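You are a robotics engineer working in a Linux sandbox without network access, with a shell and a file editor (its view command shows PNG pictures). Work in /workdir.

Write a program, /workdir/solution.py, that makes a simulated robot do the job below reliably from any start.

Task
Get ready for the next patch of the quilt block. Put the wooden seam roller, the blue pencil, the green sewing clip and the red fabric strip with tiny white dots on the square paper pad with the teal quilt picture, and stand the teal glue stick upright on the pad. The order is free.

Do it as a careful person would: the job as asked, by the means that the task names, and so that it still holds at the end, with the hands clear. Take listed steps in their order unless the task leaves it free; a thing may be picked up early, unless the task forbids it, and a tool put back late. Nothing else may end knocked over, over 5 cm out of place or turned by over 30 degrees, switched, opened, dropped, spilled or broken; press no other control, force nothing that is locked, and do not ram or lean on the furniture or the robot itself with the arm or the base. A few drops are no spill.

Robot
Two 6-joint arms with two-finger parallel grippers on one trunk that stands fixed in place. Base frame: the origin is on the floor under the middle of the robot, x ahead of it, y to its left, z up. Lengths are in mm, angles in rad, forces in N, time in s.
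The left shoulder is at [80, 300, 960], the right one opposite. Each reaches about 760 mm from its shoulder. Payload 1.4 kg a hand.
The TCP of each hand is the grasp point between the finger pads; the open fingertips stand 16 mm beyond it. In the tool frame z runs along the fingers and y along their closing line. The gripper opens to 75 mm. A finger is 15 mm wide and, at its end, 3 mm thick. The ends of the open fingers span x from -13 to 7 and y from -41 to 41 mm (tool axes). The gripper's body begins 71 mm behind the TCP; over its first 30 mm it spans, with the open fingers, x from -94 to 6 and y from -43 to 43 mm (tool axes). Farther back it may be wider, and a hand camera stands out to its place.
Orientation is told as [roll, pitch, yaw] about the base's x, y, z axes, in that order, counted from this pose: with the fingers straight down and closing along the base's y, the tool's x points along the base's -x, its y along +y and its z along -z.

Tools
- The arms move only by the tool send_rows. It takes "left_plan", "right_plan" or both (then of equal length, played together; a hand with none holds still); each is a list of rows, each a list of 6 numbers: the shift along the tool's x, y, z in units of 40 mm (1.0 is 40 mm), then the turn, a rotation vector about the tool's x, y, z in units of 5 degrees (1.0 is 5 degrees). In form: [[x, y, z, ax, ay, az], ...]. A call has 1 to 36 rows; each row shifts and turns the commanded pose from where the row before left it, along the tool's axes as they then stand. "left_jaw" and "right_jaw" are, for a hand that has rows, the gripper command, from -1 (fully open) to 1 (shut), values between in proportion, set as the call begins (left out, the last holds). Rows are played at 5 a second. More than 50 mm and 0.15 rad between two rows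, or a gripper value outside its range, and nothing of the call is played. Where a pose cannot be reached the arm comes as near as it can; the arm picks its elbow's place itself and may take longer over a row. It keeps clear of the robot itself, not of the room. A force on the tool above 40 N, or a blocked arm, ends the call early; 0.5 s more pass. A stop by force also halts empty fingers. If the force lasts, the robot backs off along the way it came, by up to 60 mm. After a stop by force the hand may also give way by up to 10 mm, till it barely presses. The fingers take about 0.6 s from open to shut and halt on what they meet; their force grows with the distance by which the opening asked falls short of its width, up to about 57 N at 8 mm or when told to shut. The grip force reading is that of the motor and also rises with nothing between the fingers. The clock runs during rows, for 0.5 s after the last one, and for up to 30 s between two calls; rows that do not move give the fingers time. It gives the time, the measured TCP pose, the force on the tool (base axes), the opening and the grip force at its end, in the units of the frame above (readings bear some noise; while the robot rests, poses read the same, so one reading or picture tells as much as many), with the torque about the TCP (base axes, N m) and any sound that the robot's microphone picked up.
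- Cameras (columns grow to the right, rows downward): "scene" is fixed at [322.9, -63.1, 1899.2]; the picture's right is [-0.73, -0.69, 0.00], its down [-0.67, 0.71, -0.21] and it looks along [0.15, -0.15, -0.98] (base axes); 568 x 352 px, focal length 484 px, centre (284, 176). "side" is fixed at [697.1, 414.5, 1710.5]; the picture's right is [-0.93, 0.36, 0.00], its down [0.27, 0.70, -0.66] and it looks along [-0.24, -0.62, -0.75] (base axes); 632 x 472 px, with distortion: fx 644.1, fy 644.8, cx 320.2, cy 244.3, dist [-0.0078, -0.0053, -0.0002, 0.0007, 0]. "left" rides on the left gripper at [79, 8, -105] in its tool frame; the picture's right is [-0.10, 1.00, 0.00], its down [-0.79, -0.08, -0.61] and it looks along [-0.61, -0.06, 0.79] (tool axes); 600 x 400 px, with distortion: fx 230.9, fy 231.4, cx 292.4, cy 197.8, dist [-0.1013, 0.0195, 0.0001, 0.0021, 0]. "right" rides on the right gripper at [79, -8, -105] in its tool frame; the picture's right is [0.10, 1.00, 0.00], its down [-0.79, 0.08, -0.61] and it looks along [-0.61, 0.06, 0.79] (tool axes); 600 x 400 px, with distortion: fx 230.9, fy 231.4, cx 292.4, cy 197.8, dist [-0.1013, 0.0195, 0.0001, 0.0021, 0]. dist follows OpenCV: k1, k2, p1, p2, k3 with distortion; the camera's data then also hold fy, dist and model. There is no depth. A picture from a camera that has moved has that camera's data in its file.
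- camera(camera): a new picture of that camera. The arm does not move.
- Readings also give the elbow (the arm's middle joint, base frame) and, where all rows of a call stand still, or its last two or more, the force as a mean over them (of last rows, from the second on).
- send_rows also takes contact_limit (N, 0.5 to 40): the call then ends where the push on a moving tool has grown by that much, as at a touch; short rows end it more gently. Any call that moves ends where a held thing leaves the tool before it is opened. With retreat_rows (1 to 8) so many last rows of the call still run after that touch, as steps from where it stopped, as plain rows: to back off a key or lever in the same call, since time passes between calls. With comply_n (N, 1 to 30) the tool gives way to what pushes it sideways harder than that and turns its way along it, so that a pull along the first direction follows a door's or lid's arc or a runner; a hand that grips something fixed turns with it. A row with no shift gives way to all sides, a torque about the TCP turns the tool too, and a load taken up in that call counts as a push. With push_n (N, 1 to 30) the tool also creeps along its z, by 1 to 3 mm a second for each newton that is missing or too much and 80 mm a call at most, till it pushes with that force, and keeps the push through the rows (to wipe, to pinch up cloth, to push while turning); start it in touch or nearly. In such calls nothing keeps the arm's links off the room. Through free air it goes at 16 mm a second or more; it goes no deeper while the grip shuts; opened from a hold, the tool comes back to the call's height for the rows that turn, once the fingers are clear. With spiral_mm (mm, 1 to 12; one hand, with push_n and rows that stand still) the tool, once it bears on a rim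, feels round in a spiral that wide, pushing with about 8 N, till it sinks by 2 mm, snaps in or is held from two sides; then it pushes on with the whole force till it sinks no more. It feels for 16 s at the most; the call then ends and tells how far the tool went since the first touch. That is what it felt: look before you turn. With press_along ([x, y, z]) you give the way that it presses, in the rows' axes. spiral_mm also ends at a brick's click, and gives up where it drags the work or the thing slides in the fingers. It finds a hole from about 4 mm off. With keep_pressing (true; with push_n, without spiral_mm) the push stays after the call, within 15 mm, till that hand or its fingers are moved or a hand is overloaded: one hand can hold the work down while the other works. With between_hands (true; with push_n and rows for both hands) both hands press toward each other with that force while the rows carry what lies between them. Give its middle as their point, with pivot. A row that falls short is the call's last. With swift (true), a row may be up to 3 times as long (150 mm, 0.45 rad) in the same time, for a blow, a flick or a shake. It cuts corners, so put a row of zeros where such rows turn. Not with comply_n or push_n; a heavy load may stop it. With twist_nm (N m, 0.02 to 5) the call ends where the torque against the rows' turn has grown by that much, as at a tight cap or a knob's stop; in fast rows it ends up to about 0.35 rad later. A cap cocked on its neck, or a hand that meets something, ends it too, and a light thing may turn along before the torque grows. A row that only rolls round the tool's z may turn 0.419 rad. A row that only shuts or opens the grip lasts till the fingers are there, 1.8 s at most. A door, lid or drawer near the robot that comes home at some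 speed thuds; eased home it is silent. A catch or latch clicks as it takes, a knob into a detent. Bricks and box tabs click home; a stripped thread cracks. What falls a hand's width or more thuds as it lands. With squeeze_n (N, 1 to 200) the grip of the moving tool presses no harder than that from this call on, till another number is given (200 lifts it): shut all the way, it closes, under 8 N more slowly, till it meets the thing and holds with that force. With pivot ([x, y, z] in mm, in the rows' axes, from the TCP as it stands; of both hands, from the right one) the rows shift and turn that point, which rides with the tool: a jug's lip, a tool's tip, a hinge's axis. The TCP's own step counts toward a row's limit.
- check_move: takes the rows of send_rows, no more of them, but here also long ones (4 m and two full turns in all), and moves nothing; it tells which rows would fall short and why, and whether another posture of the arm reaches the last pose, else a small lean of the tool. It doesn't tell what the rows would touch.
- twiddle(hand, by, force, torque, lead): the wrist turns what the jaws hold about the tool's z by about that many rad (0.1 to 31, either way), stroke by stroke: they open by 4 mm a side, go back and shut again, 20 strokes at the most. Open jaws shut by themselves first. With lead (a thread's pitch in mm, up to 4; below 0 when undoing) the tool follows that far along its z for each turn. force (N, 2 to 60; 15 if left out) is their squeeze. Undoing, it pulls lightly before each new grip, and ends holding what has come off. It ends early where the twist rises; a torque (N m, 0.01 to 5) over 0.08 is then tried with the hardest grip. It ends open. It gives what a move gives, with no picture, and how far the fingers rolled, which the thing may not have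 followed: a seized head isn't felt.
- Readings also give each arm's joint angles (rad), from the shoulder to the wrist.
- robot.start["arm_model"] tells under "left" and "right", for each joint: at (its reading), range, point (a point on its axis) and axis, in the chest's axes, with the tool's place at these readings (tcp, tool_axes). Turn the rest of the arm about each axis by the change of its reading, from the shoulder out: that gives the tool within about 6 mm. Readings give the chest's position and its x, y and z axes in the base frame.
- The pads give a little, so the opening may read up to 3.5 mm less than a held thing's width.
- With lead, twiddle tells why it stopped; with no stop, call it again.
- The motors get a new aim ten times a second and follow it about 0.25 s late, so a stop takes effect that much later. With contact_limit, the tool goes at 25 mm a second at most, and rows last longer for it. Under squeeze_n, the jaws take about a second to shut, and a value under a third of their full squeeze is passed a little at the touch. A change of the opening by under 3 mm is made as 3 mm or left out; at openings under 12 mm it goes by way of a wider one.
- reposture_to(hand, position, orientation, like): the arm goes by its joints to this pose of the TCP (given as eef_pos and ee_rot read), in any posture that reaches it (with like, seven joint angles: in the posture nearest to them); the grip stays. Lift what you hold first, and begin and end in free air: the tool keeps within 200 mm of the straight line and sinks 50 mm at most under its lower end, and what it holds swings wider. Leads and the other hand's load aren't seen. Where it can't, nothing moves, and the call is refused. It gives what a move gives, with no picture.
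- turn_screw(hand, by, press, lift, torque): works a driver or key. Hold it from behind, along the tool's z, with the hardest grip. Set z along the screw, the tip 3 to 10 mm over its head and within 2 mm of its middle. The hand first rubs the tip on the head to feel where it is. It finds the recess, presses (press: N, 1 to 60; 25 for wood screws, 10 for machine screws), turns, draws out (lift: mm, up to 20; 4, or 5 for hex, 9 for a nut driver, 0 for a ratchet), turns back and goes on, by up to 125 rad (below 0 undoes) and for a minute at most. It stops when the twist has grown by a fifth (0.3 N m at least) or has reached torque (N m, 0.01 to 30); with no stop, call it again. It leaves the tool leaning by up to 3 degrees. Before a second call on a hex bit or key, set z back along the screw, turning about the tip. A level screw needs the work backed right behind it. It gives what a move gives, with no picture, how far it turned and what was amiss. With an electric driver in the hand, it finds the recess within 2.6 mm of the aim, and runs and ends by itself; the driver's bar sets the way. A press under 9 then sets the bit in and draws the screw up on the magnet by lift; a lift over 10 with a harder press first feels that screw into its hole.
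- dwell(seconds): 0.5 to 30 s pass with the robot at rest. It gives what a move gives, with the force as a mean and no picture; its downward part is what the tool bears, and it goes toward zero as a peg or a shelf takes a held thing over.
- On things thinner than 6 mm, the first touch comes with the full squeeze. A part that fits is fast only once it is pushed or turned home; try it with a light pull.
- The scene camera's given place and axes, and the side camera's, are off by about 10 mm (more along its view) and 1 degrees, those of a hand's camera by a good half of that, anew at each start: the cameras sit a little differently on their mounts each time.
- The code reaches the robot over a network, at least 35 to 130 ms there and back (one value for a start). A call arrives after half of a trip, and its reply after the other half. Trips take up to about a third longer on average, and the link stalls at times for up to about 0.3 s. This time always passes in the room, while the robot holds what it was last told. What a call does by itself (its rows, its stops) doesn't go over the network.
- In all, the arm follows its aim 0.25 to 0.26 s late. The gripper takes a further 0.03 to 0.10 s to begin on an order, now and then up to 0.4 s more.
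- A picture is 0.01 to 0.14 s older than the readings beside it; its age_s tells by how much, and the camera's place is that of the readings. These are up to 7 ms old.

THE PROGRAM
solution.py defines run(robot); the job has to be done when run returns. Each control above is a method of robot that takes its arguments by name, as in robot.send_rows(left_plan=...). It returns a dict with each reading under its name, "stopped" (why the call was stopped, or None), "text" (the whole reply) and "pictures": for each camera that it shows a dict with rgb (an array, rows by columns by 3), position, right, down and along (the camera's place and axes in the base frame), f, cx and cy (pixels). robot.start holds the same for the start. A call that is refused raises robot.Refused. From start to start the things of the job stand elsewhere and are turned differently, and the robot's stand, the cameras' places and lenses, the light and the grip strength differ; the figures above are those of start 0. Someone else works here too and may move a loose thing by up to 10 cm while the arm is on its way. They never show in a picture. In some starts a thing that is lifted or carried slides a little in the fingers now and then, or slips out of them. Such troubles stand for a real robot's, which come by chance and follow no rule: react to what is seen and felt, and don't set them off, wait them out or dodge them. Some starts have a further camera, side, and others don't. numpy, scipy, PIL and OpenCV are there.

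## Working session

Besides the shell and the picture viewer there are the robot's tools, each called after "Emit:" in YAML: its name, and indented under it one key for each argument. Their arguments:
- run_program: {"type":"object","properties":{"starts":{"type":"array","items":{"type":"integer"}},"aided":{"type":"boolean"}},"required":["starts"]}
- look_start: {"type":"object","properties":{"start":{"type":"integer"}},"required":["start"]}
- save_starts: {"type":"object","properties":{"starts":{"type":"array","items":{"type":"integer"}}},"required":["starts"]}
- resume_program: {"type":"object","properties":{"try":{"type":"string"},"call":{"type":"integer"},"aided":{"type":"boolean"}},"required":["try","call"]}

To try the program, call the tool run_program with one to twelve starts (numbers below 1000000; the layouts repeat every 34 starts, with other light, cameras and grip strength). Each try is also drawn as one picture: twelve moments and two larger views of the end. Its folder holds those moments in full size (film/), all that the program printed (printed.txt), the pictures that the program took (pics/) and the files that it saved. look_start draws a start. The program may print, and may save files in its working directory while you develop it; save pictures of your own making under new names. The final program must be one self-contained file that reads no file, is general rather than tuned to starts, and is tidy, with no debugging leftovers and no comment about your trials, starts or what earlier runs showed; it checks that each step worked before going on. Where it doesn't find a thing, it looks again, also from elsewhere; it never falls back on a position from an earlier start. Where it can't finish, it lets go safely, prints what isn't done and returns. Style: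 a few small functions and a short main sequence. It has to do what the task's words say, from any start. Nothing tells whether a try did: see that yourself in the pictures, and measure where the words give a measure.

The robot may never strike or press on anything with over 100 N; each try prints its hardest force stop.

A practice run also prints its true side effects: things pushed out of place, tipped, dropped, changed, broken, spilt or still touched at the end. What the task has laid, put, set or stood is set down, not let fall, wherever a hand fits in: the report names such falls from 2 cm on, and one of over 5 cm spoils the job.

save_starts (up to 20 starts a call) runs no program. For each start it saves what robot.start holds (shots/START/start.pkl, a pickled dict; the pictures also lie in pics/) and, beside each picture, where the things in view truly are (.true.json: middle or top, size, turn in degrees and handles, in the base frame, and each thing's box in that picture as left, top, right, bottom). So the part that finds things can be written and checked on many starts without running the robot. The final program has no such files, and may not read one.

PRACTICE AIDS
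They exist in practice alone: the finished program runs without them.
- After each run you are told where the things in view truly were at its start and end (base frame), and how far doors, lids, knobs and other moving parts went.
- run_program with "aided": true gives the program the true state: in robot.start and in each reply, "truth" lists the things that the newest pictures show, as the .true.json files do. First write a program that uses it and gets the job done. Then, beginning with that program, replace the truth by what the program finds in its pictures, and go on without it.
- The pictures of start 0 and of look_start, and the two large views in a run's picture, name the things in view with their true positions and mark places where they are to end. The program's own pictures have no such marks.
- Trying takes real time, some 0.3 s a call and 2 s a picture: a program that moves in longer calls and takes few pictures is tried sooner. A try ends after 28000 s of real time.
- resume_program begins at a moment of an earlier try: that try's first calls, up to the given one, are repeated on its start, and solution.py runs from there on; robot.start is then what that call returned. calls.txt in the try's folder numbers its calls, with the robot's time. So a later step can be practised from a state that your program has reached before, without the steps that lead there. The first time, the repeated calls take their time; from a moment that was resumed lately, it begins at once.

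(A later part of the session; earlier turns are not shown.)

Emit:
run_program:
  starts: [3,4,12,13,14,15,17,18]
  aided: true

```text
start 3: the program ran to its end; ended at 408 s after 186 calls; force stops 0; side effects: none; picture: runs/010_start3/film.png
truly, at the start (base frame, mm): dotted fabric strip middle [539.0, -26.0, 902.0], its own corners [[490.0, -2.0, 900.0], [496.0, -38.0, 900.0], [588.0, -48.0, 900.0], [582.0, -11.0, 900.0]], 100% lying open; foundation paper pad middle [404.0, 202.0, 903.0], turned -136.0 degrees; seam roller middle [458.0, 429.0, 911.0], turned -178.0 degrees; pencil middle [416.0, -177.0, 904.0], turned 158.0 degrees; sewing clip middle [374.0, -86.0, 904.0], turned -48.0 degrees; glue stick middle [610.0, 120.0, 942.0], turned -90.0 degrees; seam roller wheel middle [396.0, 427.0, 915.0], turned to 9.5 degrees (shut 0.0, open 360.0); glue stick cap middle [610.0, 120.0, 982.0], turned -90.0 degrees; spare bobbin middle [628.0, -487.0, 912.0], turned -90.0 degrees; green clip jaw middle [375.0, -87.0, 908.0], turned to -0.0 degrees (shut 0.0, open 36.0); wound bobbin middle [628.0, -523.0, 912.0], turned -90.0 degrees; wound bobbin middle [668.0, -487.0, 912.0], turned -90.0 degrees; spare bobbin middle [668.0, -523.0, 912.0], turned -90.0 degrees
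truly, at the end (base frame, mm): dotted fabric strip middle [410.0, 175.0, 915.0], its own corners [[391.0, 221.0, 908.0], [380.0, 203.0, 907.0], [425.0, 127.0, 911.0], [439.0, 146.0, 907.0]], 64% lying open; foundation paper pad middle [403.0, 201.0, 903.0], turned -136.0 degrees; seam roller middle [447.0, 237.0, 918.0], turned 150.0 degrees; pencil middle [363.0, 155.0, 911.0], turned 133.0 degrees; sewing clip middle [347.0, 231.0, 911.0], turned 74.0 degrees; glue stick middle [463.0, 175.0, 947.0], turned -146.0 degrees; seam roller wheel middle [393.0, 268.0, 922.0], turned to 8.9 degrees (shut 0.0, open 360.0); green clip jaw middle [347.0, 233.0, 915.0], turned to -0.0 degrees (shut 0.0, open 36.0); iron cord middle [619.0, 615.0, 921.0]; wound bobbin middle [628.0, -523.0, 912.0], turned -90.0 degrees; spare bobbin middle [628.0, -487.0, 912.0], turned -90.0 degrees; spare bobbin middle [668.0, -523.0, 912.0], turned -90.0 degrees
truly, parts that move: seam roller wheel turns from 0 (shut) to 360 (open) degrees: 9.5 at the start, 8.8 to 9.5 on the way, 8.9 at the end; green clip jaw turns from 0 (shut) to 36 (open) degrees: -0 at the start, -0 to -0 on the way, -0 at the end; iron heat dial turns from 0 (shut) to 210 (open) degrees: 0 at the start, 0 to 0 on the way, 0 at the end; iron steam button slides from 0 (shut) to 4 (open) mm: -0 at the start, -0 to -0 on the way, -0 at the end; iron spray button slides from 0 (shut) to 4 (open) mm: -0 at the start, -0 to -0 on the way, -0 at the end; thread tension dial turns from -90 (shut) to 90 (open) degrees: -0 at the start, -0 to -0 on the way, -0 at the end; thread take-up lever turns from 0 (shut) to 48 (open) degrees: 0.2 at the start, 0.2 to 0.2 on the way, 0.2 at the end; bobbin cover slides from 0 (shut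) to 45 (open) mm: 0 at the start, 0 to 0 on the way, 0 at the end
All five things are on the pad.
sim 408 s, real 244 s

start 4: the program ran to its end; ended at 385 s after 175 calls; force stops 0; side effects: none; picture: runs/010_start4/film.png
truly, at the start (base frame, mm): dotted fabric strip middle [539.0, -26.0, 902.0], its own corners [[490.0, -2.0, 900.0], [496.0, -38.0, 900.0], [588.0, -48.0, 900.0], [582.0, -11.0, 900.0]], 100% lying open; foundation paper pad middle [385.0, 128.0, 903.0], turned 16.0 degrees; seam roller middle [431.0, 380.0, 911.0], turned -147.0 degrees; pencil middle [371.0, -188.0, 904.0], turned -180.0 degrees; sewing clip middle [360.0, -61.0, 904.0], turned 18.0 degrees; glue stick middle [610.0, 120.0, 942.0], turned -90.0 degrees; seam roller wheel middle [380.0, 346.0, 915.0], turned to 9.5 degrees (shut 0.0, open 360.0); glue stick cap middle [610.0, 120.0, 982.0], turned -90.0 degrees; green clip jaw middle [361.0, -61.0, 908.0], turned to -0.0 degrees (shut 0.0, open 36.0); spare bobbin middle [628.0, -487.0, 912.0], turned -90.0 degrees; wound bobbin middle [628.0, -523.0, 912.0], turned -90.0 degrees; wound bobbin middle [668.0, -487.0, 912.0], turned -90.0 degrees; spare bobbin middle [668.0, -523.0, 912.0], turned -90.0 degrees; bobbin tray middle [670.0, -505.0, 908.0], turned -90.0 degrees
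truly, at the end (base frame, mm): dotted fabric strip middle [407.0, 99.0, 914.0], its own corners [[378.0, 57.0, 907.0], [405.0, 59.0, 907.0], [436.0, 141.0, 909.0], [411.0, 140.0, 907.0]], 65% lying open; foundation paper pad middle [370.0, 133.0, 903.0], turned 15.0 degrees; seam roller middle [330.0, 119.0, 918.0], turned 104.0 degrees; pencil middle [369.0, 140.0, 911.0], turned -89.0 degrees; sewing clip middle [408.0, 197.0, 911.0], turned -14.0 degrees; glue stick middle [396.0, 166.0, 947.0], turned -84.0 degrees; iron cord middle [619.0, 615.0, 921.0]; wound bobbin middle [628.0, -523.0, 912.0], turned -90.0 degrees; spare bobbin middle [628.0, -487.0, 912.0], turned -90.0 degrees; seam roller wheel middle [314.0, 179.0, 922.0], turned to 9.3 degrees (shut 0.0, open 360.0); green clip jaw middle [409.0, 197.0, 915.0], turned to -0.0 degrees (shut 0.0, open 36.0); glue stick cap middle [396.0, 166.0, 987.0], turned -84.0 degrees; spare bobbin middle [668.0, -523.0, 912.0], turned -90.0 degrees; wound bobbin middle [668.0, -487.0, 912.0], turned -90.0 degrees; bobbin tray middle [670.0, -505.0, 908.0], turned -90.0 degrees
truly, parts that move: seam roller wheel turns from 0 (shut) to 360 (open) degrees: 9.5 at the start, 9.3 to 9.5 on the way, 9.3 at the end; green clip jaw turns from 0 (shut) to 36 (open) degrees: -0 at the start, -0 to -0 on the way, -0 at the end; iron heat dial turns from 0 (shut) to 210 (open) degrees: 0 at the start, 0 to 0 on the way, 0 at the end; sewing machine power switch turns from -14 (shut) to 14 (open) degrees: 14 at the start, 14 to 14 on the way, 14 at the end; speed slider slides from 0 (shut) to 40 (open) mm: 0 at the start, 0 to 0 on the way, 0 at the end; thread tension dial turns from -90 (shut) to 90 (open) degrees: -0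 at the start, -0 to -0 on the way, -0 at the end; bobbin cover slides from 0 (shut) to 45 (open) mm: 0 at the start, 0 to 0 on the way, 0 at the end; iron steam button slides from 0 (shut) to 4 (open) mm: -0 at the start, -0 to -0 on the way, -0 at the end
All five things are on the pad.
sim 385 s, real 242 s

start 12: the program ran to its end; ended at 362 s after 167 calls; force stops 0; side effects: none; picture: runs/010_start12/film.png
truly, at the start (base frame, mm): dotted fabric strip middle [539.0, -226.0, 902.0], its own corners [[490.0, -202.0, 900.0], [496.0, -238.0, 900.0], [588.0, -248.0, 900.0], [582.0, -211.0, 900.0]], 100% lying open; foundation paper pad middle [424.0, -67.0, 903.0], turned 6.0 degrees; seam roller middle [368.0, 108.0, 911.0], turned -140.0 degrees; pencil middle [456.0, -347.0, 904.0], turned 24.0 degrees; sewing clip middle [323.0, -235.0, 904.0], turned 48.0 degrees; glue stick middle [610.0, -80.0, 942.0], turned -90.0 degrees; seam roller wheel middle [320.0, 68.0, 915.0], turned to 9.5 degrees (shut 0.0, open 360.0); green clip jaw middle [324.0, -234.0, 908.0], turned to -0.0 degrees (shut 0.0, open 36.0); iron cord middle [619.0, 415.0, 921.0]
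truly, at the end (base frame, mm): dotted fabric strip middle [410.0, -24.0, 915.0], its own corners [[359.0, -22.0, 907.0], [373.0, -41.0, 907.0], [461.0, -25.0, 910.0], [447.0, -7.0, 907.0]], 60% lying open; foundation paper pad middle [428.0, -70.0, 903.0], turned 6.0 degrees; seam roller middle [427.0, -67.0, 918.0], turned -145.0 degrees; pencil middle [467.0, -82.0, 911.0], turned 66.0 degrees; sewing clip middle [492.0, -123.0, 911.0], turned 52.0 degrees; glue stick middle [427.0, -117.0, 947.0], turned 6.0 degrees; spare bobbin middle [628.0, -687.0, 912.0], turned -90.0 degrees; wound bobbin middle [628.0, -723.0, 912.0], turned -90.0 degrees; iron cord middle [619.0, 415.0, 921.0]
truly, parts that move: seam roller wheel turns from 0 (shut) to 360 (open) degrees: 9.5 at the start, 8.5 to 9.5 on the way, 8.7 at the end; green clip jaw turns from 0 (shut) to 36 (open) degrees: -0 at the start, -0 to 0.2 on the way, -0 at the end; iron heat dial turns from 0 (shut) to 210 (open) degrees: 0 at the start, 0 to 0 on the way, 0 at the end; thread tension dial turns from -90 (shut) to 90 (open) degrees: -0 at the start, -0 to -0 on the way, -0 at the end; thread take-up lever turns from 0 (shut) to 48 (open) degrees: 0.2 at the start, 0.2 to 0.2 on the way, 0.2 at the end; bobbin cover slides from 0 (shut) to 45 (open) mm: 0 at the start, 0 to 0 on the way, 0 at the end; presser foot slides from 0 (shut) to 9 (open) mm: 8.9 at the start, 8.9 to 8.9 on the way, 8.9 at the end; sewing machine power switch turns from -14 (shut) to 14 (open) degrees: 14 at the start, 14 to 14 on the way, 14 at the end
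All five things are on the pad.
sim 362 s, real 221 s

start 13: the program ran to its end; ended at 372 s after 173 calls; force stops 0; side effects: none; picture: runs/010_start13/film.png
truly, at the start (base frame, mm): dotted fabric strip middle [539.0, -26.0, 902.0], its own corners [[490.0, -2.0, 900.0], [496.0, -38.0, 900.0], [588.0, -48.0, 900.0], [582.0, -11.0, 900.0]], 100% lying open; foundation paper pad middle [403.0, 135.0, 903.0], turned -5.0 degrees; seam roller middle [488.0, 381.0, 911.0], turned -60.0 degrees; pencil middle [363.0, -149.0, 904.0], turned -111.0 degrees; sewing clip middle [386.0, -36.0, 904.0], turned 149.0 degrees; glue stick middle [610.0, 120.0, 942.0], turned -90.0 degrees; seam roller wheel middle [519.0, 327.0, 915.0], turned to 9.5 degrees (shut 0.0, open 360.0); glue stick cap middle [610.0, 120.0, 982.0], turned -90.0 degrees; green clip jaw middle [385.0, -35.0, 908.0], turned to -0.0 degrees (shut 0.0, open 36.0); spare bobbin middle [628.0, -487.0, 912.0], turned -90.0 degrees; wound bobbin middle [628.0, -523.0, 912.0], turned -90.0 degrees; wound bobbin middle [668.0, -487.0, 912.0], turned -90.0 degrees; spare bobbin middle [668.0, -523.0, 912.0], turned -90.0 degrees; bobbin tray middle [670.0, -505.0, 908.0], turned -90.0 degrees
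truly, at the end (base frame, mm): dotted fabric strip middle [393.0, 109.0, 914.0], its own corners [[363.0, 67.0, 907.0], [390.0, 71.0, 907.0], [427.0, 147.0, 909.0], [400.0, 149.0, 908.0]], 60% lying open; foundation paper pad middle [402.0, 135.0, 903.0], turned -5.0 degrees; seam roller middle [415.0, 184.0, 918.0], turned -3.0 degrees; pencil middle [333.0, 151.0, 911.0], turned -94.0 degrees; sewing clip middle [446.0, 76.0, 911.0], turned -170.0 degrees; glue stick middle [368.0, 146.0, 947.0], turned -130.0 degrees; wound bobbin middle [628.0, -523.0, 912.0], turned -90.0 degrees; iron cord middle [619.0, 615.0, 921.0]; spare bobbin middle [628.0, -487.0, 912.0], turned -90.0 degrees; spare bobbin middle [668.0, -523.0, 912.0], turned -90.0 degrees; wound bobbin middle [668.0, -487.0, 912.0], turned -90.0 degrees; bobbin tray middle [670.0, -505.0, 908.0], turned -90.0 degrees
truly, parts that move: seam roller wheel turns from 0 (shut) to 360 (open) degrees: 9.5 at the start, 9.3 to 13.1 on the way, 12.9 at the end; green clip jaw turns from 0 (shut) to 36 (open) degrees: -0 at the start, -0 to -0 on the way, -0 at the end; iron heat dial turns from 0 (shut) to 210 (open) degrees: 0 at the start, 0 to 0 on the way, 0 at the end; sewing machine power switch turns from -14 (shut) to 14 (open) degrees: 14 at the start, 14 to 14 on the way, 14 at the end; speed slider slides from 0 (shut) to 40 (open) mm: 0 at the start, 0 to 0 on the way, 0 at the end; stitch length dial turns from -60 (shut) to 60 (open) degrees: -60 at the start, -60 to -60 on the way, -60 at the end; thread tension dial turns from -90 (shut) to 90 (open) degrees: -0 at the start, -0 to -0 on the way, -0 at the end; bobbin cover slides from 0 (shut) to 45 (open) mm: 0 at the start, 0 to 0 on the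 way, 0 at the end
All five things are on the pad.
sim 372 s, real 227 s

start 14: the program ran to its end; ended at 352 s after 174 calls; force stops 0; side effects: none; picture: runs/010_start14/film.png
truly, at the start (base frame, mm): dotted fabric strip middle [589.0, 124.0, 902.0], its own corners [[540.0, 148.0, 900.0], [546.0, 112.0, 900.0], [638.0, 102.0, 900.0], [632.0, 139.0, 900.0]], 100% lying open; foundation paper pad middle [515.0, 265.0, 903.0], turned 97.0 degrees; seam roller middle [540.0, 399.0, 911.0], turned 179.0 degrees; pencil middle [570.0, 1.0, 905.0], turned -4.0 degrees; sewing clip middle [410.0, 23.0, 904.0], turned -77.0 degrees; glue stick middle [660.0, 270.0, 942.0], turned -90.0 degrees; seam roller wheel middle [478.0, 399.0, 915.0], turned to 9.5 degrees (shut 0.0, open 360.0); green clip jaw middle [410.0, 22.0, 908.0], turned to -0.0 degrees (shut 0.0, open 36.0); glue stick cap middle [660.0, 270.0, 982.0], turned -90.0 degrees; wound bobbin middle [718.0, -337.0, 912.0], turned -90.0 degrees; bobbin tray middle [720.0, -355.0, 908.0], turned -90.0 degrees
truly, at the end (base frame, mm): dotted fabric strip middle [555.0, 216.0, 915.0], its own corners [[506.0, 200.0, 907.0], [529.0, 183.0, 907.0], [601.0, 237.0, 911.0], [579.0, 246.0, 907.0]], 65% lying open; foundation paper pad middle [514.0, 267.0, 903.0], turned 97.0 degrees; seam roller middle [499.0, 321.0, 918.0], turned -157.0 degrees; pencil middle [520.0, 254.0, 911.0], turned 46.0 degrees; sewing clip middle [459.0, 234.0, 911.0], turned -38.0 degrees; glue stick middle [485.0, 258.0, 947.0], turned -104.0 degrees; seam roller wheel middle [442.0, 297.0, 922.0], turned to 9.3 degrees (shut 0.0, open 360.0); glue stick cap middle [485.0, 258.0, 987.0],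 turned -104.0 degrees; green clip jaw middle [460.0, 233.0, 915.0], turned to -0.0 degrees (shut 0.0, open 36.0)
truly, parts that move: seam roller wheel turns from 0 (shut) to 360 (open) degrees: 9.5 at the start, 9.3 to 9.5 on the way, 9.3 at the end; green clip jaw turns from 0 (shut) to 36 (open) degrees: -0 at the start, -0 to -0 on the way, -0 at the end; iron heat dial turns from 0 (shut) to 210 (open) degrees: 0 at the start, 0 to 0 on the way, 0 at the end; stitch length dial turns from -60 (shut) to 60 (open) degrees: -60 at the start, -60 to -60 on the way, -60 at the end; speed slider slides from 0 (shut) to 40 (open) mm: 0 at the start, 0 to 0 on the way, 0 at the end; reverse button slides from 0 (shut) to 4 (open) mm: -0 at the start, -0 to -0 on the way, -0 at the end; sew button slides from 0 (shut) to 4 (open) mm: -0 at the start, -0 to -0 on the way, -0 at the end; handwheel turns from 0 (shut) to 360 (open) degrees: -0 at the start, -0 to -0 on the way, -0 at the end
All five things are on the pad.
sim 352 s, real 212 s

start 15: the program ran to its end; ended at 400 s after 178 calls; force stops 0; side effects: none; picture: runs/010_start15/film.png
truly, at the start (base frame, mm): dotted fabric strip middle [539.0, -226.0, 902.0], its own corners [[490.0, -202.0, 900.0], [496.0, -238.0, 900.0], [588.0, -248.0, 900.0], [582.0, -211.0, 900.0]], 100% lying open; foundation paper pad middle [450.0, -69.0, 903.0], turned -167.0 degrees; seam roller middle [506.0, 122.0, 911.0], turned 55.0 degrees; pencil middle [469.0, -433.0, 904.0], turned -82.0 degrees; sewing clip middle [344.0, -230.0, 904.0], turned -94.0 degrees; glue stick middle [610.0, -80.0, 942.0], turned -90.0 degrees; green clip jaw middle [344.0, -231.0, 908.0], turned to -0.0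 degrees (shut 0.0, open 36.0); seam roller wheel middle [542.0, 173.0, 915.0], turned to 9.5 degrees (shut 0.0, open 360.0); iron cord middle [619.0, 415.0, 921.0]
truly, at the end (base frame, mm): dotted fabric strip middle [473.0, -30.0, 914.0], its own corners [[439.0, -69.0, 907.0], [465.0, -69.0, 907.0], [506.0, 8.0, 909.0], [482.0, 10.0, 907.0]], 61% lying open; foundation paper pad middle [446.0, -67.0, 903.0], turned -167.0 degrees; seam roller middle [466.0, -107.0, 918.0], turned 48.0 degrees; pencil middle [414.0, -76.0, 911.0], turned 72.0 degrees; sewing clip middle [386.0, -29.0, 911.0], turned -93.0 degrees; glue stick middle [513.0, -111.0, 947.0], turned -27.0 degrees; spare bobbin middle [628.0, -687.0, 912.0], turned -90.0 degrees; wound bobbin middle [628.0, -723.0, 912.0], turned -90.0 degrees; iron cord middle [619.0, 415.0, 921.0]
truly, parts that move: green clip jaw turns from 0 (shut) to 36 (open) degrees: -0 at the start, -0 to 0.9 on the way, -0 at the end; seam roller wheel turns from 0 (shut) to 360 (open) degrees: 9.5 at the start, 0.4 to 9.5 on the way, 0.4 at the end; iron heat dial turns from 0 (shut) to 210 (open) degrees: 0 at the start, 0 to 0 on the way, 0 at the end; thread tension dial turns from -90 (shut) to 90 (open) degrees: -0 at the start, -0 to -0 on the way, -0 at the end; thread take-up lever turns from 0 (shut) to 48 (open) degrees: 0.2 at the start, 0.2 to 0.2 on the way, 0.2 at the end; bobbin cover slides from 0 (shut) to 45 (open) mm: 0 at the start, 0 to 0 on the way, 0 at the end; presser foot slides from 0 (shut) to 9 (open) mm: 8.9 at the start, 8.9 to 8.9 on the way, 8.9 at the end; presser foot lever turns from 0 (shut) to 50 (open) degrees: 49.4 at the start, 49.4 to 49.4 on the way, 49.4 at the end
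All five things are on the pad.
sim 400 s, real 240 s

start 17: the program ran to its end; ended at 339 s after 156 calls; force stops 0; side effects: none; picture: runs/010_start17/film.png
truly, at the start (base frame, mm): dotted fabric strip middle [589.0, -276.0, 902.0], its own corners [[540.0, -252.0, 900.0], [546.0, -288.0, 900.0], [638.0, -298.0, 900.0], [632.0, -261.0, 900.0]], 100% lying open; foundation paper pad middle [453.0, -125.0, 903.0], turned -82.0 degrees; seam roller middle [445.0, 42.0, 911.0], turned 151.0 degrees; pencil middle [480.0, -380.0, 904.0], turned -177.0 degrees; sewing clip middle [535.0, -332.0, 904.0], turned 177.0 degrees; glue stick middle [660.0, -130.0, 942.0], turned -90.0 degrees; green clip jaw middle [534.0, -332.0, 908.0], turned to -0.0 degrees (shut 0.0, open 36.0); seam roller wheel middle [391.0, 73.0, 915.0], turned to 9.5 degrees (shut 0.0, open 360.0); iron cord middle [669.0, 365.0, 921.0]; glue stick cap middle [660.0, -130.0, 982.0], turned -90.0 degrees; pale dotted fabric strip middle [733.0, -267.0, 903.0], its own corners [[680.0, -233.0, 903.0], [678.0, -270.0, 903.0], [787.0, -298.0, 903.0], [788.0, -261.0, 903.0]], 100% lying open; pale flowered fabric strip middle [735.0, -271.0, 904.0], its own corners [[678.0, -244.0, 904.0], [681.0, -281.0, 903.0], [792.0, -295.0, 903.0], [789.0, -258.0, 903.0]], 100% lying open; dark striped fabric strip middle [733.0, -351.0, 903.0], its own corners [[666.0, -317.0, 903.0], [665.0, -354.0, 903.0], [800.0, -382.0, 904.0], [801.0, -345.0, 904.0]], 100% lying open; plain fabric strip middle [736.0, -275.0, 905.0], its own corners [[678.0, -251.0, 907.0], [682.0, -286.0, 903.0], [794.0, -298.0, 903.0], [790.0, -261.0, 904.0]], 100% lying open; dark leafy fabric strip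 middle [734.0, -356.0, 905.0], its own corners [[668.0, -321.0, 904.0], [666.0, -357.0, 903.0], [800.0, -388.0, 903.0], [802.0, -352.0, 905.0]], 100% lying open; seam allowance ruler middle [723.0, -445.0, 904.0], turned -4.0 degrees
truly, at the end (base frame, mm): dotted fabric strip middle [431.0, -92.0, 915.0], its own corners [[379.0, -92.0, 907.0], [396.0, -114.0, 907.0], [481.0, -89.0, 912.0], [466.0, -72.0, 907.0]], 65% lying open; foundation paper pad middle [457.0, -140.0, 903.0], turned -80.0 degrees; seam roller middle [470.0, -136.0, 918.0], turned -156.0 degrees; pencil middle [471.0, -199.0, 911.0], turned 174.0 degrees; sewing clip middle [510.0, -170.0, 911.0], turned -155.0 degrees; glue stick middle [512.0, -83.0, 947.0], turned -15.0 degrees
truly, parts that move: green clip jaw turns from 0 (shut) to 36 (open) degrees: -0 at the start, -0 to -0 on the way, -0 at the end; seam roller wheel turns from 0 (shut) to 360 (open) degrees: 9.5 at the start, 9.2 to 9.8 on the way, 9.8 at the end; iron heat dial turns from 0 (shut) to 210 (open) degrees: 0 at the start, 0 to 0 on the way, 0 at the end; thread tension dial turns from -90 (shut) to 90 (open) degrees: -0 at the start, -0 to -0 on the way, -0 at the end; thread take-up lever turns from 0 (shut) to 48 (open) degrees: 0.2 at the start, 0.2 to 0.2 on the way, 0.2 at the end; bobbin cover slides from 0 (shut) to 45 (open) mm: 0 at the start, 0 to 0 on the way, 0 at the end; presser foot slides from 0 (shut) to 9 (open) mm: 8.9 at the start, 8.9 to 8.9 on the way, 8.9 at the end; presser foot lever turns from 0 (shut) to 50 (open) degrees: 49.4 at the start, 49.4 to 49.4 on the way, 49.4 at the end
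All five things are on the pad.
sim 339 s, real 203 s

start 18: the program ran to its end; ended at 352 s after 170 calls; force stops 0; side effects: none; picture: runs/010_start18/film.png
truly, at the start (base frame, mm): dotted fabric strip middle [589.0, -276.0, 902.0], its own corners [[540.0, -252.0, 900.0], [546.0, -288.0, 900.0], [638.0, -298.0, 900.0], [632.0, -261.0, 900.0]], 100% lying open; foundation paper pad middle [446.0, -84.0, 903.0], turned 42.0 degrees; seam roller middle [509.0, 138.0, 911.0], turned -22.0 degrees; pencil middle [576.0, -408.0, 904.0], turned -78.0 degrees; sewing clip middle [501.0, -292.0, 904.0], turned 120.0 degrees; glue stick middle [660.0, -130.0, 942.0], turned -90.0 degrees; green clip jaw middle [500.0, -291.0, 908.0], turned to -0.0 degrees (shut 0.0, open 36.0); seam roller wheel middle [567.0, 115.0, 915.0], turned to 9.5 degrees (shut 0.0, open 360.0); iron cord middle [669.0, 365.0, 921.0]; glue stick cap middle [660.0, -130.0, 982.0], turned -90.0 degrees; pale dotted fabric strip middle [733.0, -267.0, 903.0], its own corners [[680.0, -233.0, 903.0], [678.0, -270.0, 903.0], [787.0, -298.0, 903.0], [788.0, -261.0, 903.0]], 100% lying open; pale flowered fabric strip middle [735.0, -271.0, 904.0], its own corners [[678.0, -244.0, 904.0], [681.0, -281.0, 903.0], [792.0, -295.0, 903.0], [789.0, -258.0, 903.0]], 100% lying open; dark striped fabric strip middle [733.0, -351.0, 903.0], its own corners [[666.0, -317.0, 903.0], [665.0, -354.0, 903.0], [800.0, -382.0, 904.0], [801.0, -345.0, 904.0]], 100% lying open; plain fabric strip middle [736.0, -275.0, 905.0], its own corners [[678.0, -251.0, 907.0], [682.0, -286.0, 903.0], [794.0, -298.0, 903.0], [790.0, -261.0, 904.0]], 100% lying open; dark leafy fabric strip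 middle [734.0, -356.0, 905.0], its own corners [[668.0, -321.0, 904.0], [666.0, -357.0, 903.0], [800.0, -388.0, 903.0], [802.0, -352.0, 905.0]], 100% lying open; seam allowance ruler middle [723.0, -445.0, 904.0], turned -4.0 degrees
truly, at the end (base frame, mm): dotted fabric strip middle [507.0, -65.0, 913.0], its own corners [[477.0, -26.0, 907.0], [466.0, -60.0, 907.0], [540.0, -99.0, 915.0], [546.0, -72.0, 910.0]], 71% lying open; foundation paper pad middle [441.0, -91.0, 903.0], turned 42.0 degrees; seam roller middle [412.0, -134.0, 918.0], turned -34.0 degrees; pencil middle [424.0, -92.0, 911.0], turned -13.0 degrees; sewing clip middle [437.0, -62.0, 911.0], turned 162.0 degrees; glue stick middle [449.0, -22.0, 947.0], turned -29.0 degrees
truly, parts that move: green clip jaw turns from 0 (shut) to 36 (open) degrees: -0 at the start, -0 to 0.2 on the way, -0 at the end; seam roller wheel turns from 0 (shut) to 360 (open) degrees: 9.5 at the start, 9.5 to 32.6 on the way, 32.5 at the end; iron heat dial turns from 0 (shut) to 210 (open) degrees: 0 at the start, 0 to 0 on the way, 0 at the end; thread tension dial turns from -90 (shut) to 90 (open) degrees: -0 at the start, -0 to -0 on the way, -0 at the end; presser foot lever turns from 0 (shut) to 50 (open) degrees: 49.4 at the start, 49.4 to 49.4 on the way, 49.4 at the end; bobbin cover slides from 0 (shut) to 45 (open) mm: 0 at the start, 0 to 0 on the way, 0 at the end; presser foot slides from 0 (shut) to 9 (open) mm: 8.9 at the start, 8.9 to 8.9 on the way, 8.9 at the end; iron steam button slides from 0 (shut) to 4 (open) mm: -0 at the start, -0 to -0 on the way, -0 at the end
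All five things are on the pad.
sim 352 s, real 219 s
```

```bash
cd /workdir/runs; grep -E 'STOP|<<<<|PAD|NO |None|False' 010*/dbg.txt | sed 's/010_start//; s/\/dbg.txt//; s/tips.*//' | cut -c1-130 | grep -v 'scene stick: NONE'; grep -h -A4 'PLAN fab' 010*/dbg.txt | grep -E 'touch|pick' | cut -c8-85 | paste - - | cut -c1-150; grep -B12 'PAD MOVED' 010_start4/dbg.txt | cut -c1-140 | grep -E 'PLAN|touch|PAD'
```

```text
12:  96.9   find#-1 scene pencil: NONE true (array([ 434.5, -343.4]), np.float64(23.0), 904.0, 0) <<<<
12: 103.4   find#1 hand pencil: NONE true (array([ 434.5, -343.4]), np.float64(23.0), 904.0, 0) <<<<
12: 149.5   find#6 hand strip: NONE true (array([389. , -16.7]), np.float64(11.0), 915.0, None) <<<<
12: 156.4   find#7 scene strip: NONE true (array([389. , -16.7]), np.float64(11.0), 915.0, None) <<<<
12: 212.1 PAD MOVED [ 4.5 -3.1] 0.1435616962575526
12: 212.1   find#13 scene strip: NONE true (array([394. , -19.8]), np.float64(10.0), 914.0, None) <<<<
12: 259.9   find#18 scene strip: NONE true (array([393. , -19.8]), np.float64(9.0), 915.0, None) <<<<
12: 354.6   find#27 hand stick: [ 405.9 -102.9]   95 up c0.51 m46 err [-1.8 10.3] -0 <<<<
13: 137.1   find#4 hand strip: NONE true (array([368. , 108.1]), np.float64(425.0), 914.0, None) <<<<
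13: 145.1   find#5 scene strip: NONE true (array([368. , 108.1]), np.float64(425.0), 914.0, None) <<<<
13: 200.4   find#11 scene strip: NONE true (array([368. , 108.1]), np.float64(425.0), 914.0, None) <<<<
13: 212.9   find#13 hand pencil: [ 331.6 -161.9]   69 c0.94 m-287 err [13.1 -4.4] -0 <<<<
13: 254.6   find#16 scene strip: NONE true (array([368. , 108.1]), np.float64(426.0), 914.0, None) <<<<
13: 299.5   find#21 scene strip: NONE true (array([368. , 107.1]), np.float64(425.0), 914.0, None) <<<<
13: 348.8   find#26 scene strip: NONE true (array([368. , 107.1]), np.float64(425.0), 914.0, None) <<<<
13: 348.8   find#27 scene strip: NONE true (array([368. , 107.1]), np.float64(425.0), 914.0, None) <<<<
13: 354.5   find#28 hand strip: NONE true (array([368. , 107.1]), np.float64(425.0), 914.0, None) <<<<
13: 358.8   find#29 hand strip: NONE true (array([368. , 107.1]), np.float64(425.0), 914.0, None) <<<<
14: 205.5   find#11 hand pencil: [573.8 -17.6]   -4 c0.89 m-202 err [11.5 -2.4] -0 <<<<
14: 223.7   find#13 hand pencil: [574.8 -17.6]   -4 c0.89 m-202 err [12.5 -2.4] -0 <<<<
14: 228.1   find#14 hand pencil: [574.9 -16.6]   -5 c0.88 m-202 err [12.6 -1.4] -1 <<<<
14: 257.9   find#16 hand pencil: [516.5 245.7]   46 c0.81 m18 err [9.  1.2] 0 <<<<
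15: 147.3   find#4 hand strip: NONE true (array([479.1, -28.8]), np.float64(414.0), 914.0, None) <<<<
15: 154.2   find#5 scene strip: NONE true (array([479.1, -28.8]), np.float64(414.0), 914.0, None) <<<<
15: 160.7   find#6 hand strip: NONE true (array([479.1, -28.8]), np.float64(414.0), 914.0, None) <<<<
15: 165.2   find#7 hand strip: [482.6 -16.6] -127 c0.50 m11 err [11.9  4.4] -1 <<<<
15: 221.7   find#12 scene strip: NONE true (array([479.1, -28.8]), np.float64(414.0), 914.0, None) <<<<
15: 227.1   find#13 hand pencil: [ 475.4 -439.2]   98 c0.89 m-361 err [11.1 -3. ] 0 <<<<
15: 279.1 PAD MOVED [-4.3  2. ] -0.4774971211073258
15: 279.1   find#17 scene strip: NONE true (array([481.1, -24.8]), np.float64(422.0), 914.0, None) <<<<
15: 295.9   find#19 hand roller: [508.  123.2]   55 c0.76 m-133 err [-16.8   2.8] -0 <<<<
15: 298.8   find#21 hand roller: [513.7 126.5]   53 c0.77 m-134 err [-10.8   0. ] -2 <<<<
17: 143.6 PAD MOVED [  3.8 -11.8] 1.19610590303425
17: 224.0 PAD MOVED [ 0.3 -2.3] 0.06390320261648207
18: 143.8 PAD MOVED [-5.3 -7.5] -0.7148915109644379
18: 199.6   find#11 hand pencil: [ 579.7 -403.4]  102 c0.90 m-317 err [13.6 -4.2] -0 <<<<
18: 204.1   find#12 hand pencil: [ 572.9 -384.4]  102 c0.91 m-298 err [-6.5 -6.8] -0 <<<<
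18: 209.9   find#13 hand pencil: [ 577.3 -400.9]  102 c0.91 m-313 err [10.6 -5.9] -0 <<<<
18: 211.3   find#14 hand pencil: [ 577.5 -401.8]  102 c0.90 m-314 err [11.6 -6. ] -0 <<<<
18: 242.4   find#16 hand pencil: [438.1 -75.6]  167 c0.87 m21 err [10.2  0.4] -1 <<<<
3: 141.7   find#4 hand strip: NONE true (array([410.5, 175.7]), np.float64(301.0), 915.0, None) <<<<
3: 148.0   find#5 scene strip: NONE true (array([410.5, 175.7]), np.float64(301.0), 915.0, None) <<<<
3: 152.9   find#6 hand strip: [419.5 169.9]  121 c0.56 m12 err [9.6 4.7] -0 <<<<
3: 213.2   find#11 scene strip: NONE true (array([410.5, 175.7]), np.float64(301.0), 915.0, None) <<<<
3: 226.4   find#12 hand pencil: [ 424.  -183.5]  158 c0.88 m-276 err [-10.3   3.5] 1 <<<<
3: 232.5   find#14 hand pencil: [ 424.9 -184.5]  158 c0.90 m-277 err [-11.5   4.2] 1 <<<<
3: 247.0   find#16 scene strip: NONE true (array([410.5, 175.7]), np.float64(301.0), 915.0, None) <<<<
3: 260.2   find#17 hand pencil: [ 424.  -184.3]  158 c0.89 m-276 err [-10.6   4.2] 1 <<<<
3: 303.1   find#21 scene strip: NONE true (array([411.5, 175.7]), np.float64(301.0), 915.0, None) <<<<
3: 346.3   find#26 scene strip: NONE true (array([411.5, 175.7]), np.float64(301.0), 915.0, None) <<<<
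3: 396.5   find#31 scene strip: NONE true (array([411.5, 175.7]), np.float64(301.0), 915.0, None) <<<<
3: 396.5   find#32 scene strip: NONE true (array([411.5, 175.7]), np.float64(301.0), 915.0, None) <<<<
3: 401.9   find#33 hand strip: [420.3 170.5]  121 c0.54 m12 err [9.1 4.8] -0 <<<<
4: 154.2   find#4 hand strip: NONE true (array([434.9,  89.8]), np.float64(71.0), 914.0, None) <<<<
4: 162.3 PAD MOVED [-8.5  5.6] -0.1698930155010651
4: 162.3   find#5 scene strip: NONE true (array([434.9,  89.8]), np.float64(71.0), 914.0, None) <<<<
4: 222.6   find#11 scene strip: NONE true (array([434.9,  89.8]), np.float64(71.0), 914.0, None) <<<<
4: 233.4   find#13 hand pencil: [ 379.  -204.1]    0 c0.93 m-241 err [12.4  4.5] -0 <<<<
4: 277.8 PAD MOVED [-3.6  1. ] -0.13251857878219764
4: 277.8   find#16 scene strip: NONE true (array([429.9,  90.8]), np.float64(70.0), 914.0, None) <<<<
4: 327.4 PAD MOVED [-2.9 -2.1] -0.12063334971483217
4: 373.9   find#-1 scene clip: NONE true (array([425.1, 185.7]), np.float64(-14.0), 911.0, 0) <<<<
4: 373.9   find#-1 scene clip: NONE true (array([425.1, 185.7]), np.float64(-14.0), 911.0, 0) <<<<
  touch err [-1.  -1.2 -0.4] lag [-0.2  0.7  5.5] level 0.1 w 50.0	  pick w 1.4 52.2 [-0.1  0.  -1. ]
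  touch err [ 1.5 -1.3  1.1] lag [-3.1 -0.1  5.2] level 0.4 w 50.0	  pick w 1.5 57.8 [ 4.2 -0.  -1.2]
  touch err [0.2 0.1 2.6] lag [-1.5 -3.  11.8] level -0.3 w 49.9	  pick w 1.6 54.5 [ 3.9 -0.   0.3]
  touch err [-0.7 -0.2  1. ] lag [-2.3  0.6  5.7] level 0.4 w 50.0	  pick w 1.7 49.6 [1.6 0.  0.2]
  touch err [-0.4 -0.1  1.6] lag [-1.5  0.7  6.6] level 0.3 w 50.0	  pick w 1.6 56.0 [3.  0.  0.1]
  touch err [-0.6  0.3  4.9] lag [-1.2  1.5 10.2] level 8.3 w 50.0	  pick w 1.4 55.2 [2.6 0.  1.7]
  touch err [-0.4  0.3  2.6] lag [-0.8 -0.7  5.3] level -0.2 w 49.9	  pick w 1.6 58.1 [ 4.   0.  -0.1]
  touch err [ 0.4 -0.8  1.3] lag [-0.9 -0.1  6. ] level 0.3 w 49.9	  pick w 1.6 56.1 [1.6 0.  0.4]
 105.0 PLAN fabric strip right tilt 35 lean -0 skew 0 [561.6 -37. ] -> [441.3  81.1] -119 m6
 126.0   touch err [ 0.4 -0.8  1.3] lag [-0.9 -0.1  6. ] level 0.3 w 49.9
 146.0   touch err [1.7 2.7 1.4] lag [3.7 0.9 3.3] level -0.2 w 1.6
 162.3 PAD MOVED [-8.5  5.6] -0.1698930155010651
 210.0   touch err [ 1.4 -0.7 -2.3] lag [ 1.6 -0.2  7.5] level 0.1 w 11.3
 222.6 PLAN pencil right tilt 30 lean -0 skew 0 [ 387. -203.] -> [389.9 120.8] 91 m12
 239.4   touch err [ 0.5 -0.2  0.2] lag [1.9 0.1 6.9] level 0.0 w 28.1
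 261.6   touch err [-0.3  0.5  3.2] lag [2.4 1.2 5.1] level -0.4 w 6.0
 277.8 PAD MOVED [-3.6  1. ] -0.13251857878219764
 277.8 PLAN seam roller left tilt 15 lean -0 skew 0 [440.2 364.8] -> [345.  119.2] 106 m18
 290.7   touch err [0.6 0.  1.3] lag [ 1.2 -1.5  3.7] level -0.3 w 49.7
 313.1   touch err [ 0.4 -0.9  0.7] lag [-0.  -0.5  4.6] level 0.4 w 26.9
 327.4 PAD MOVED [-2.9 -2.1] -0.12063334971483217
```

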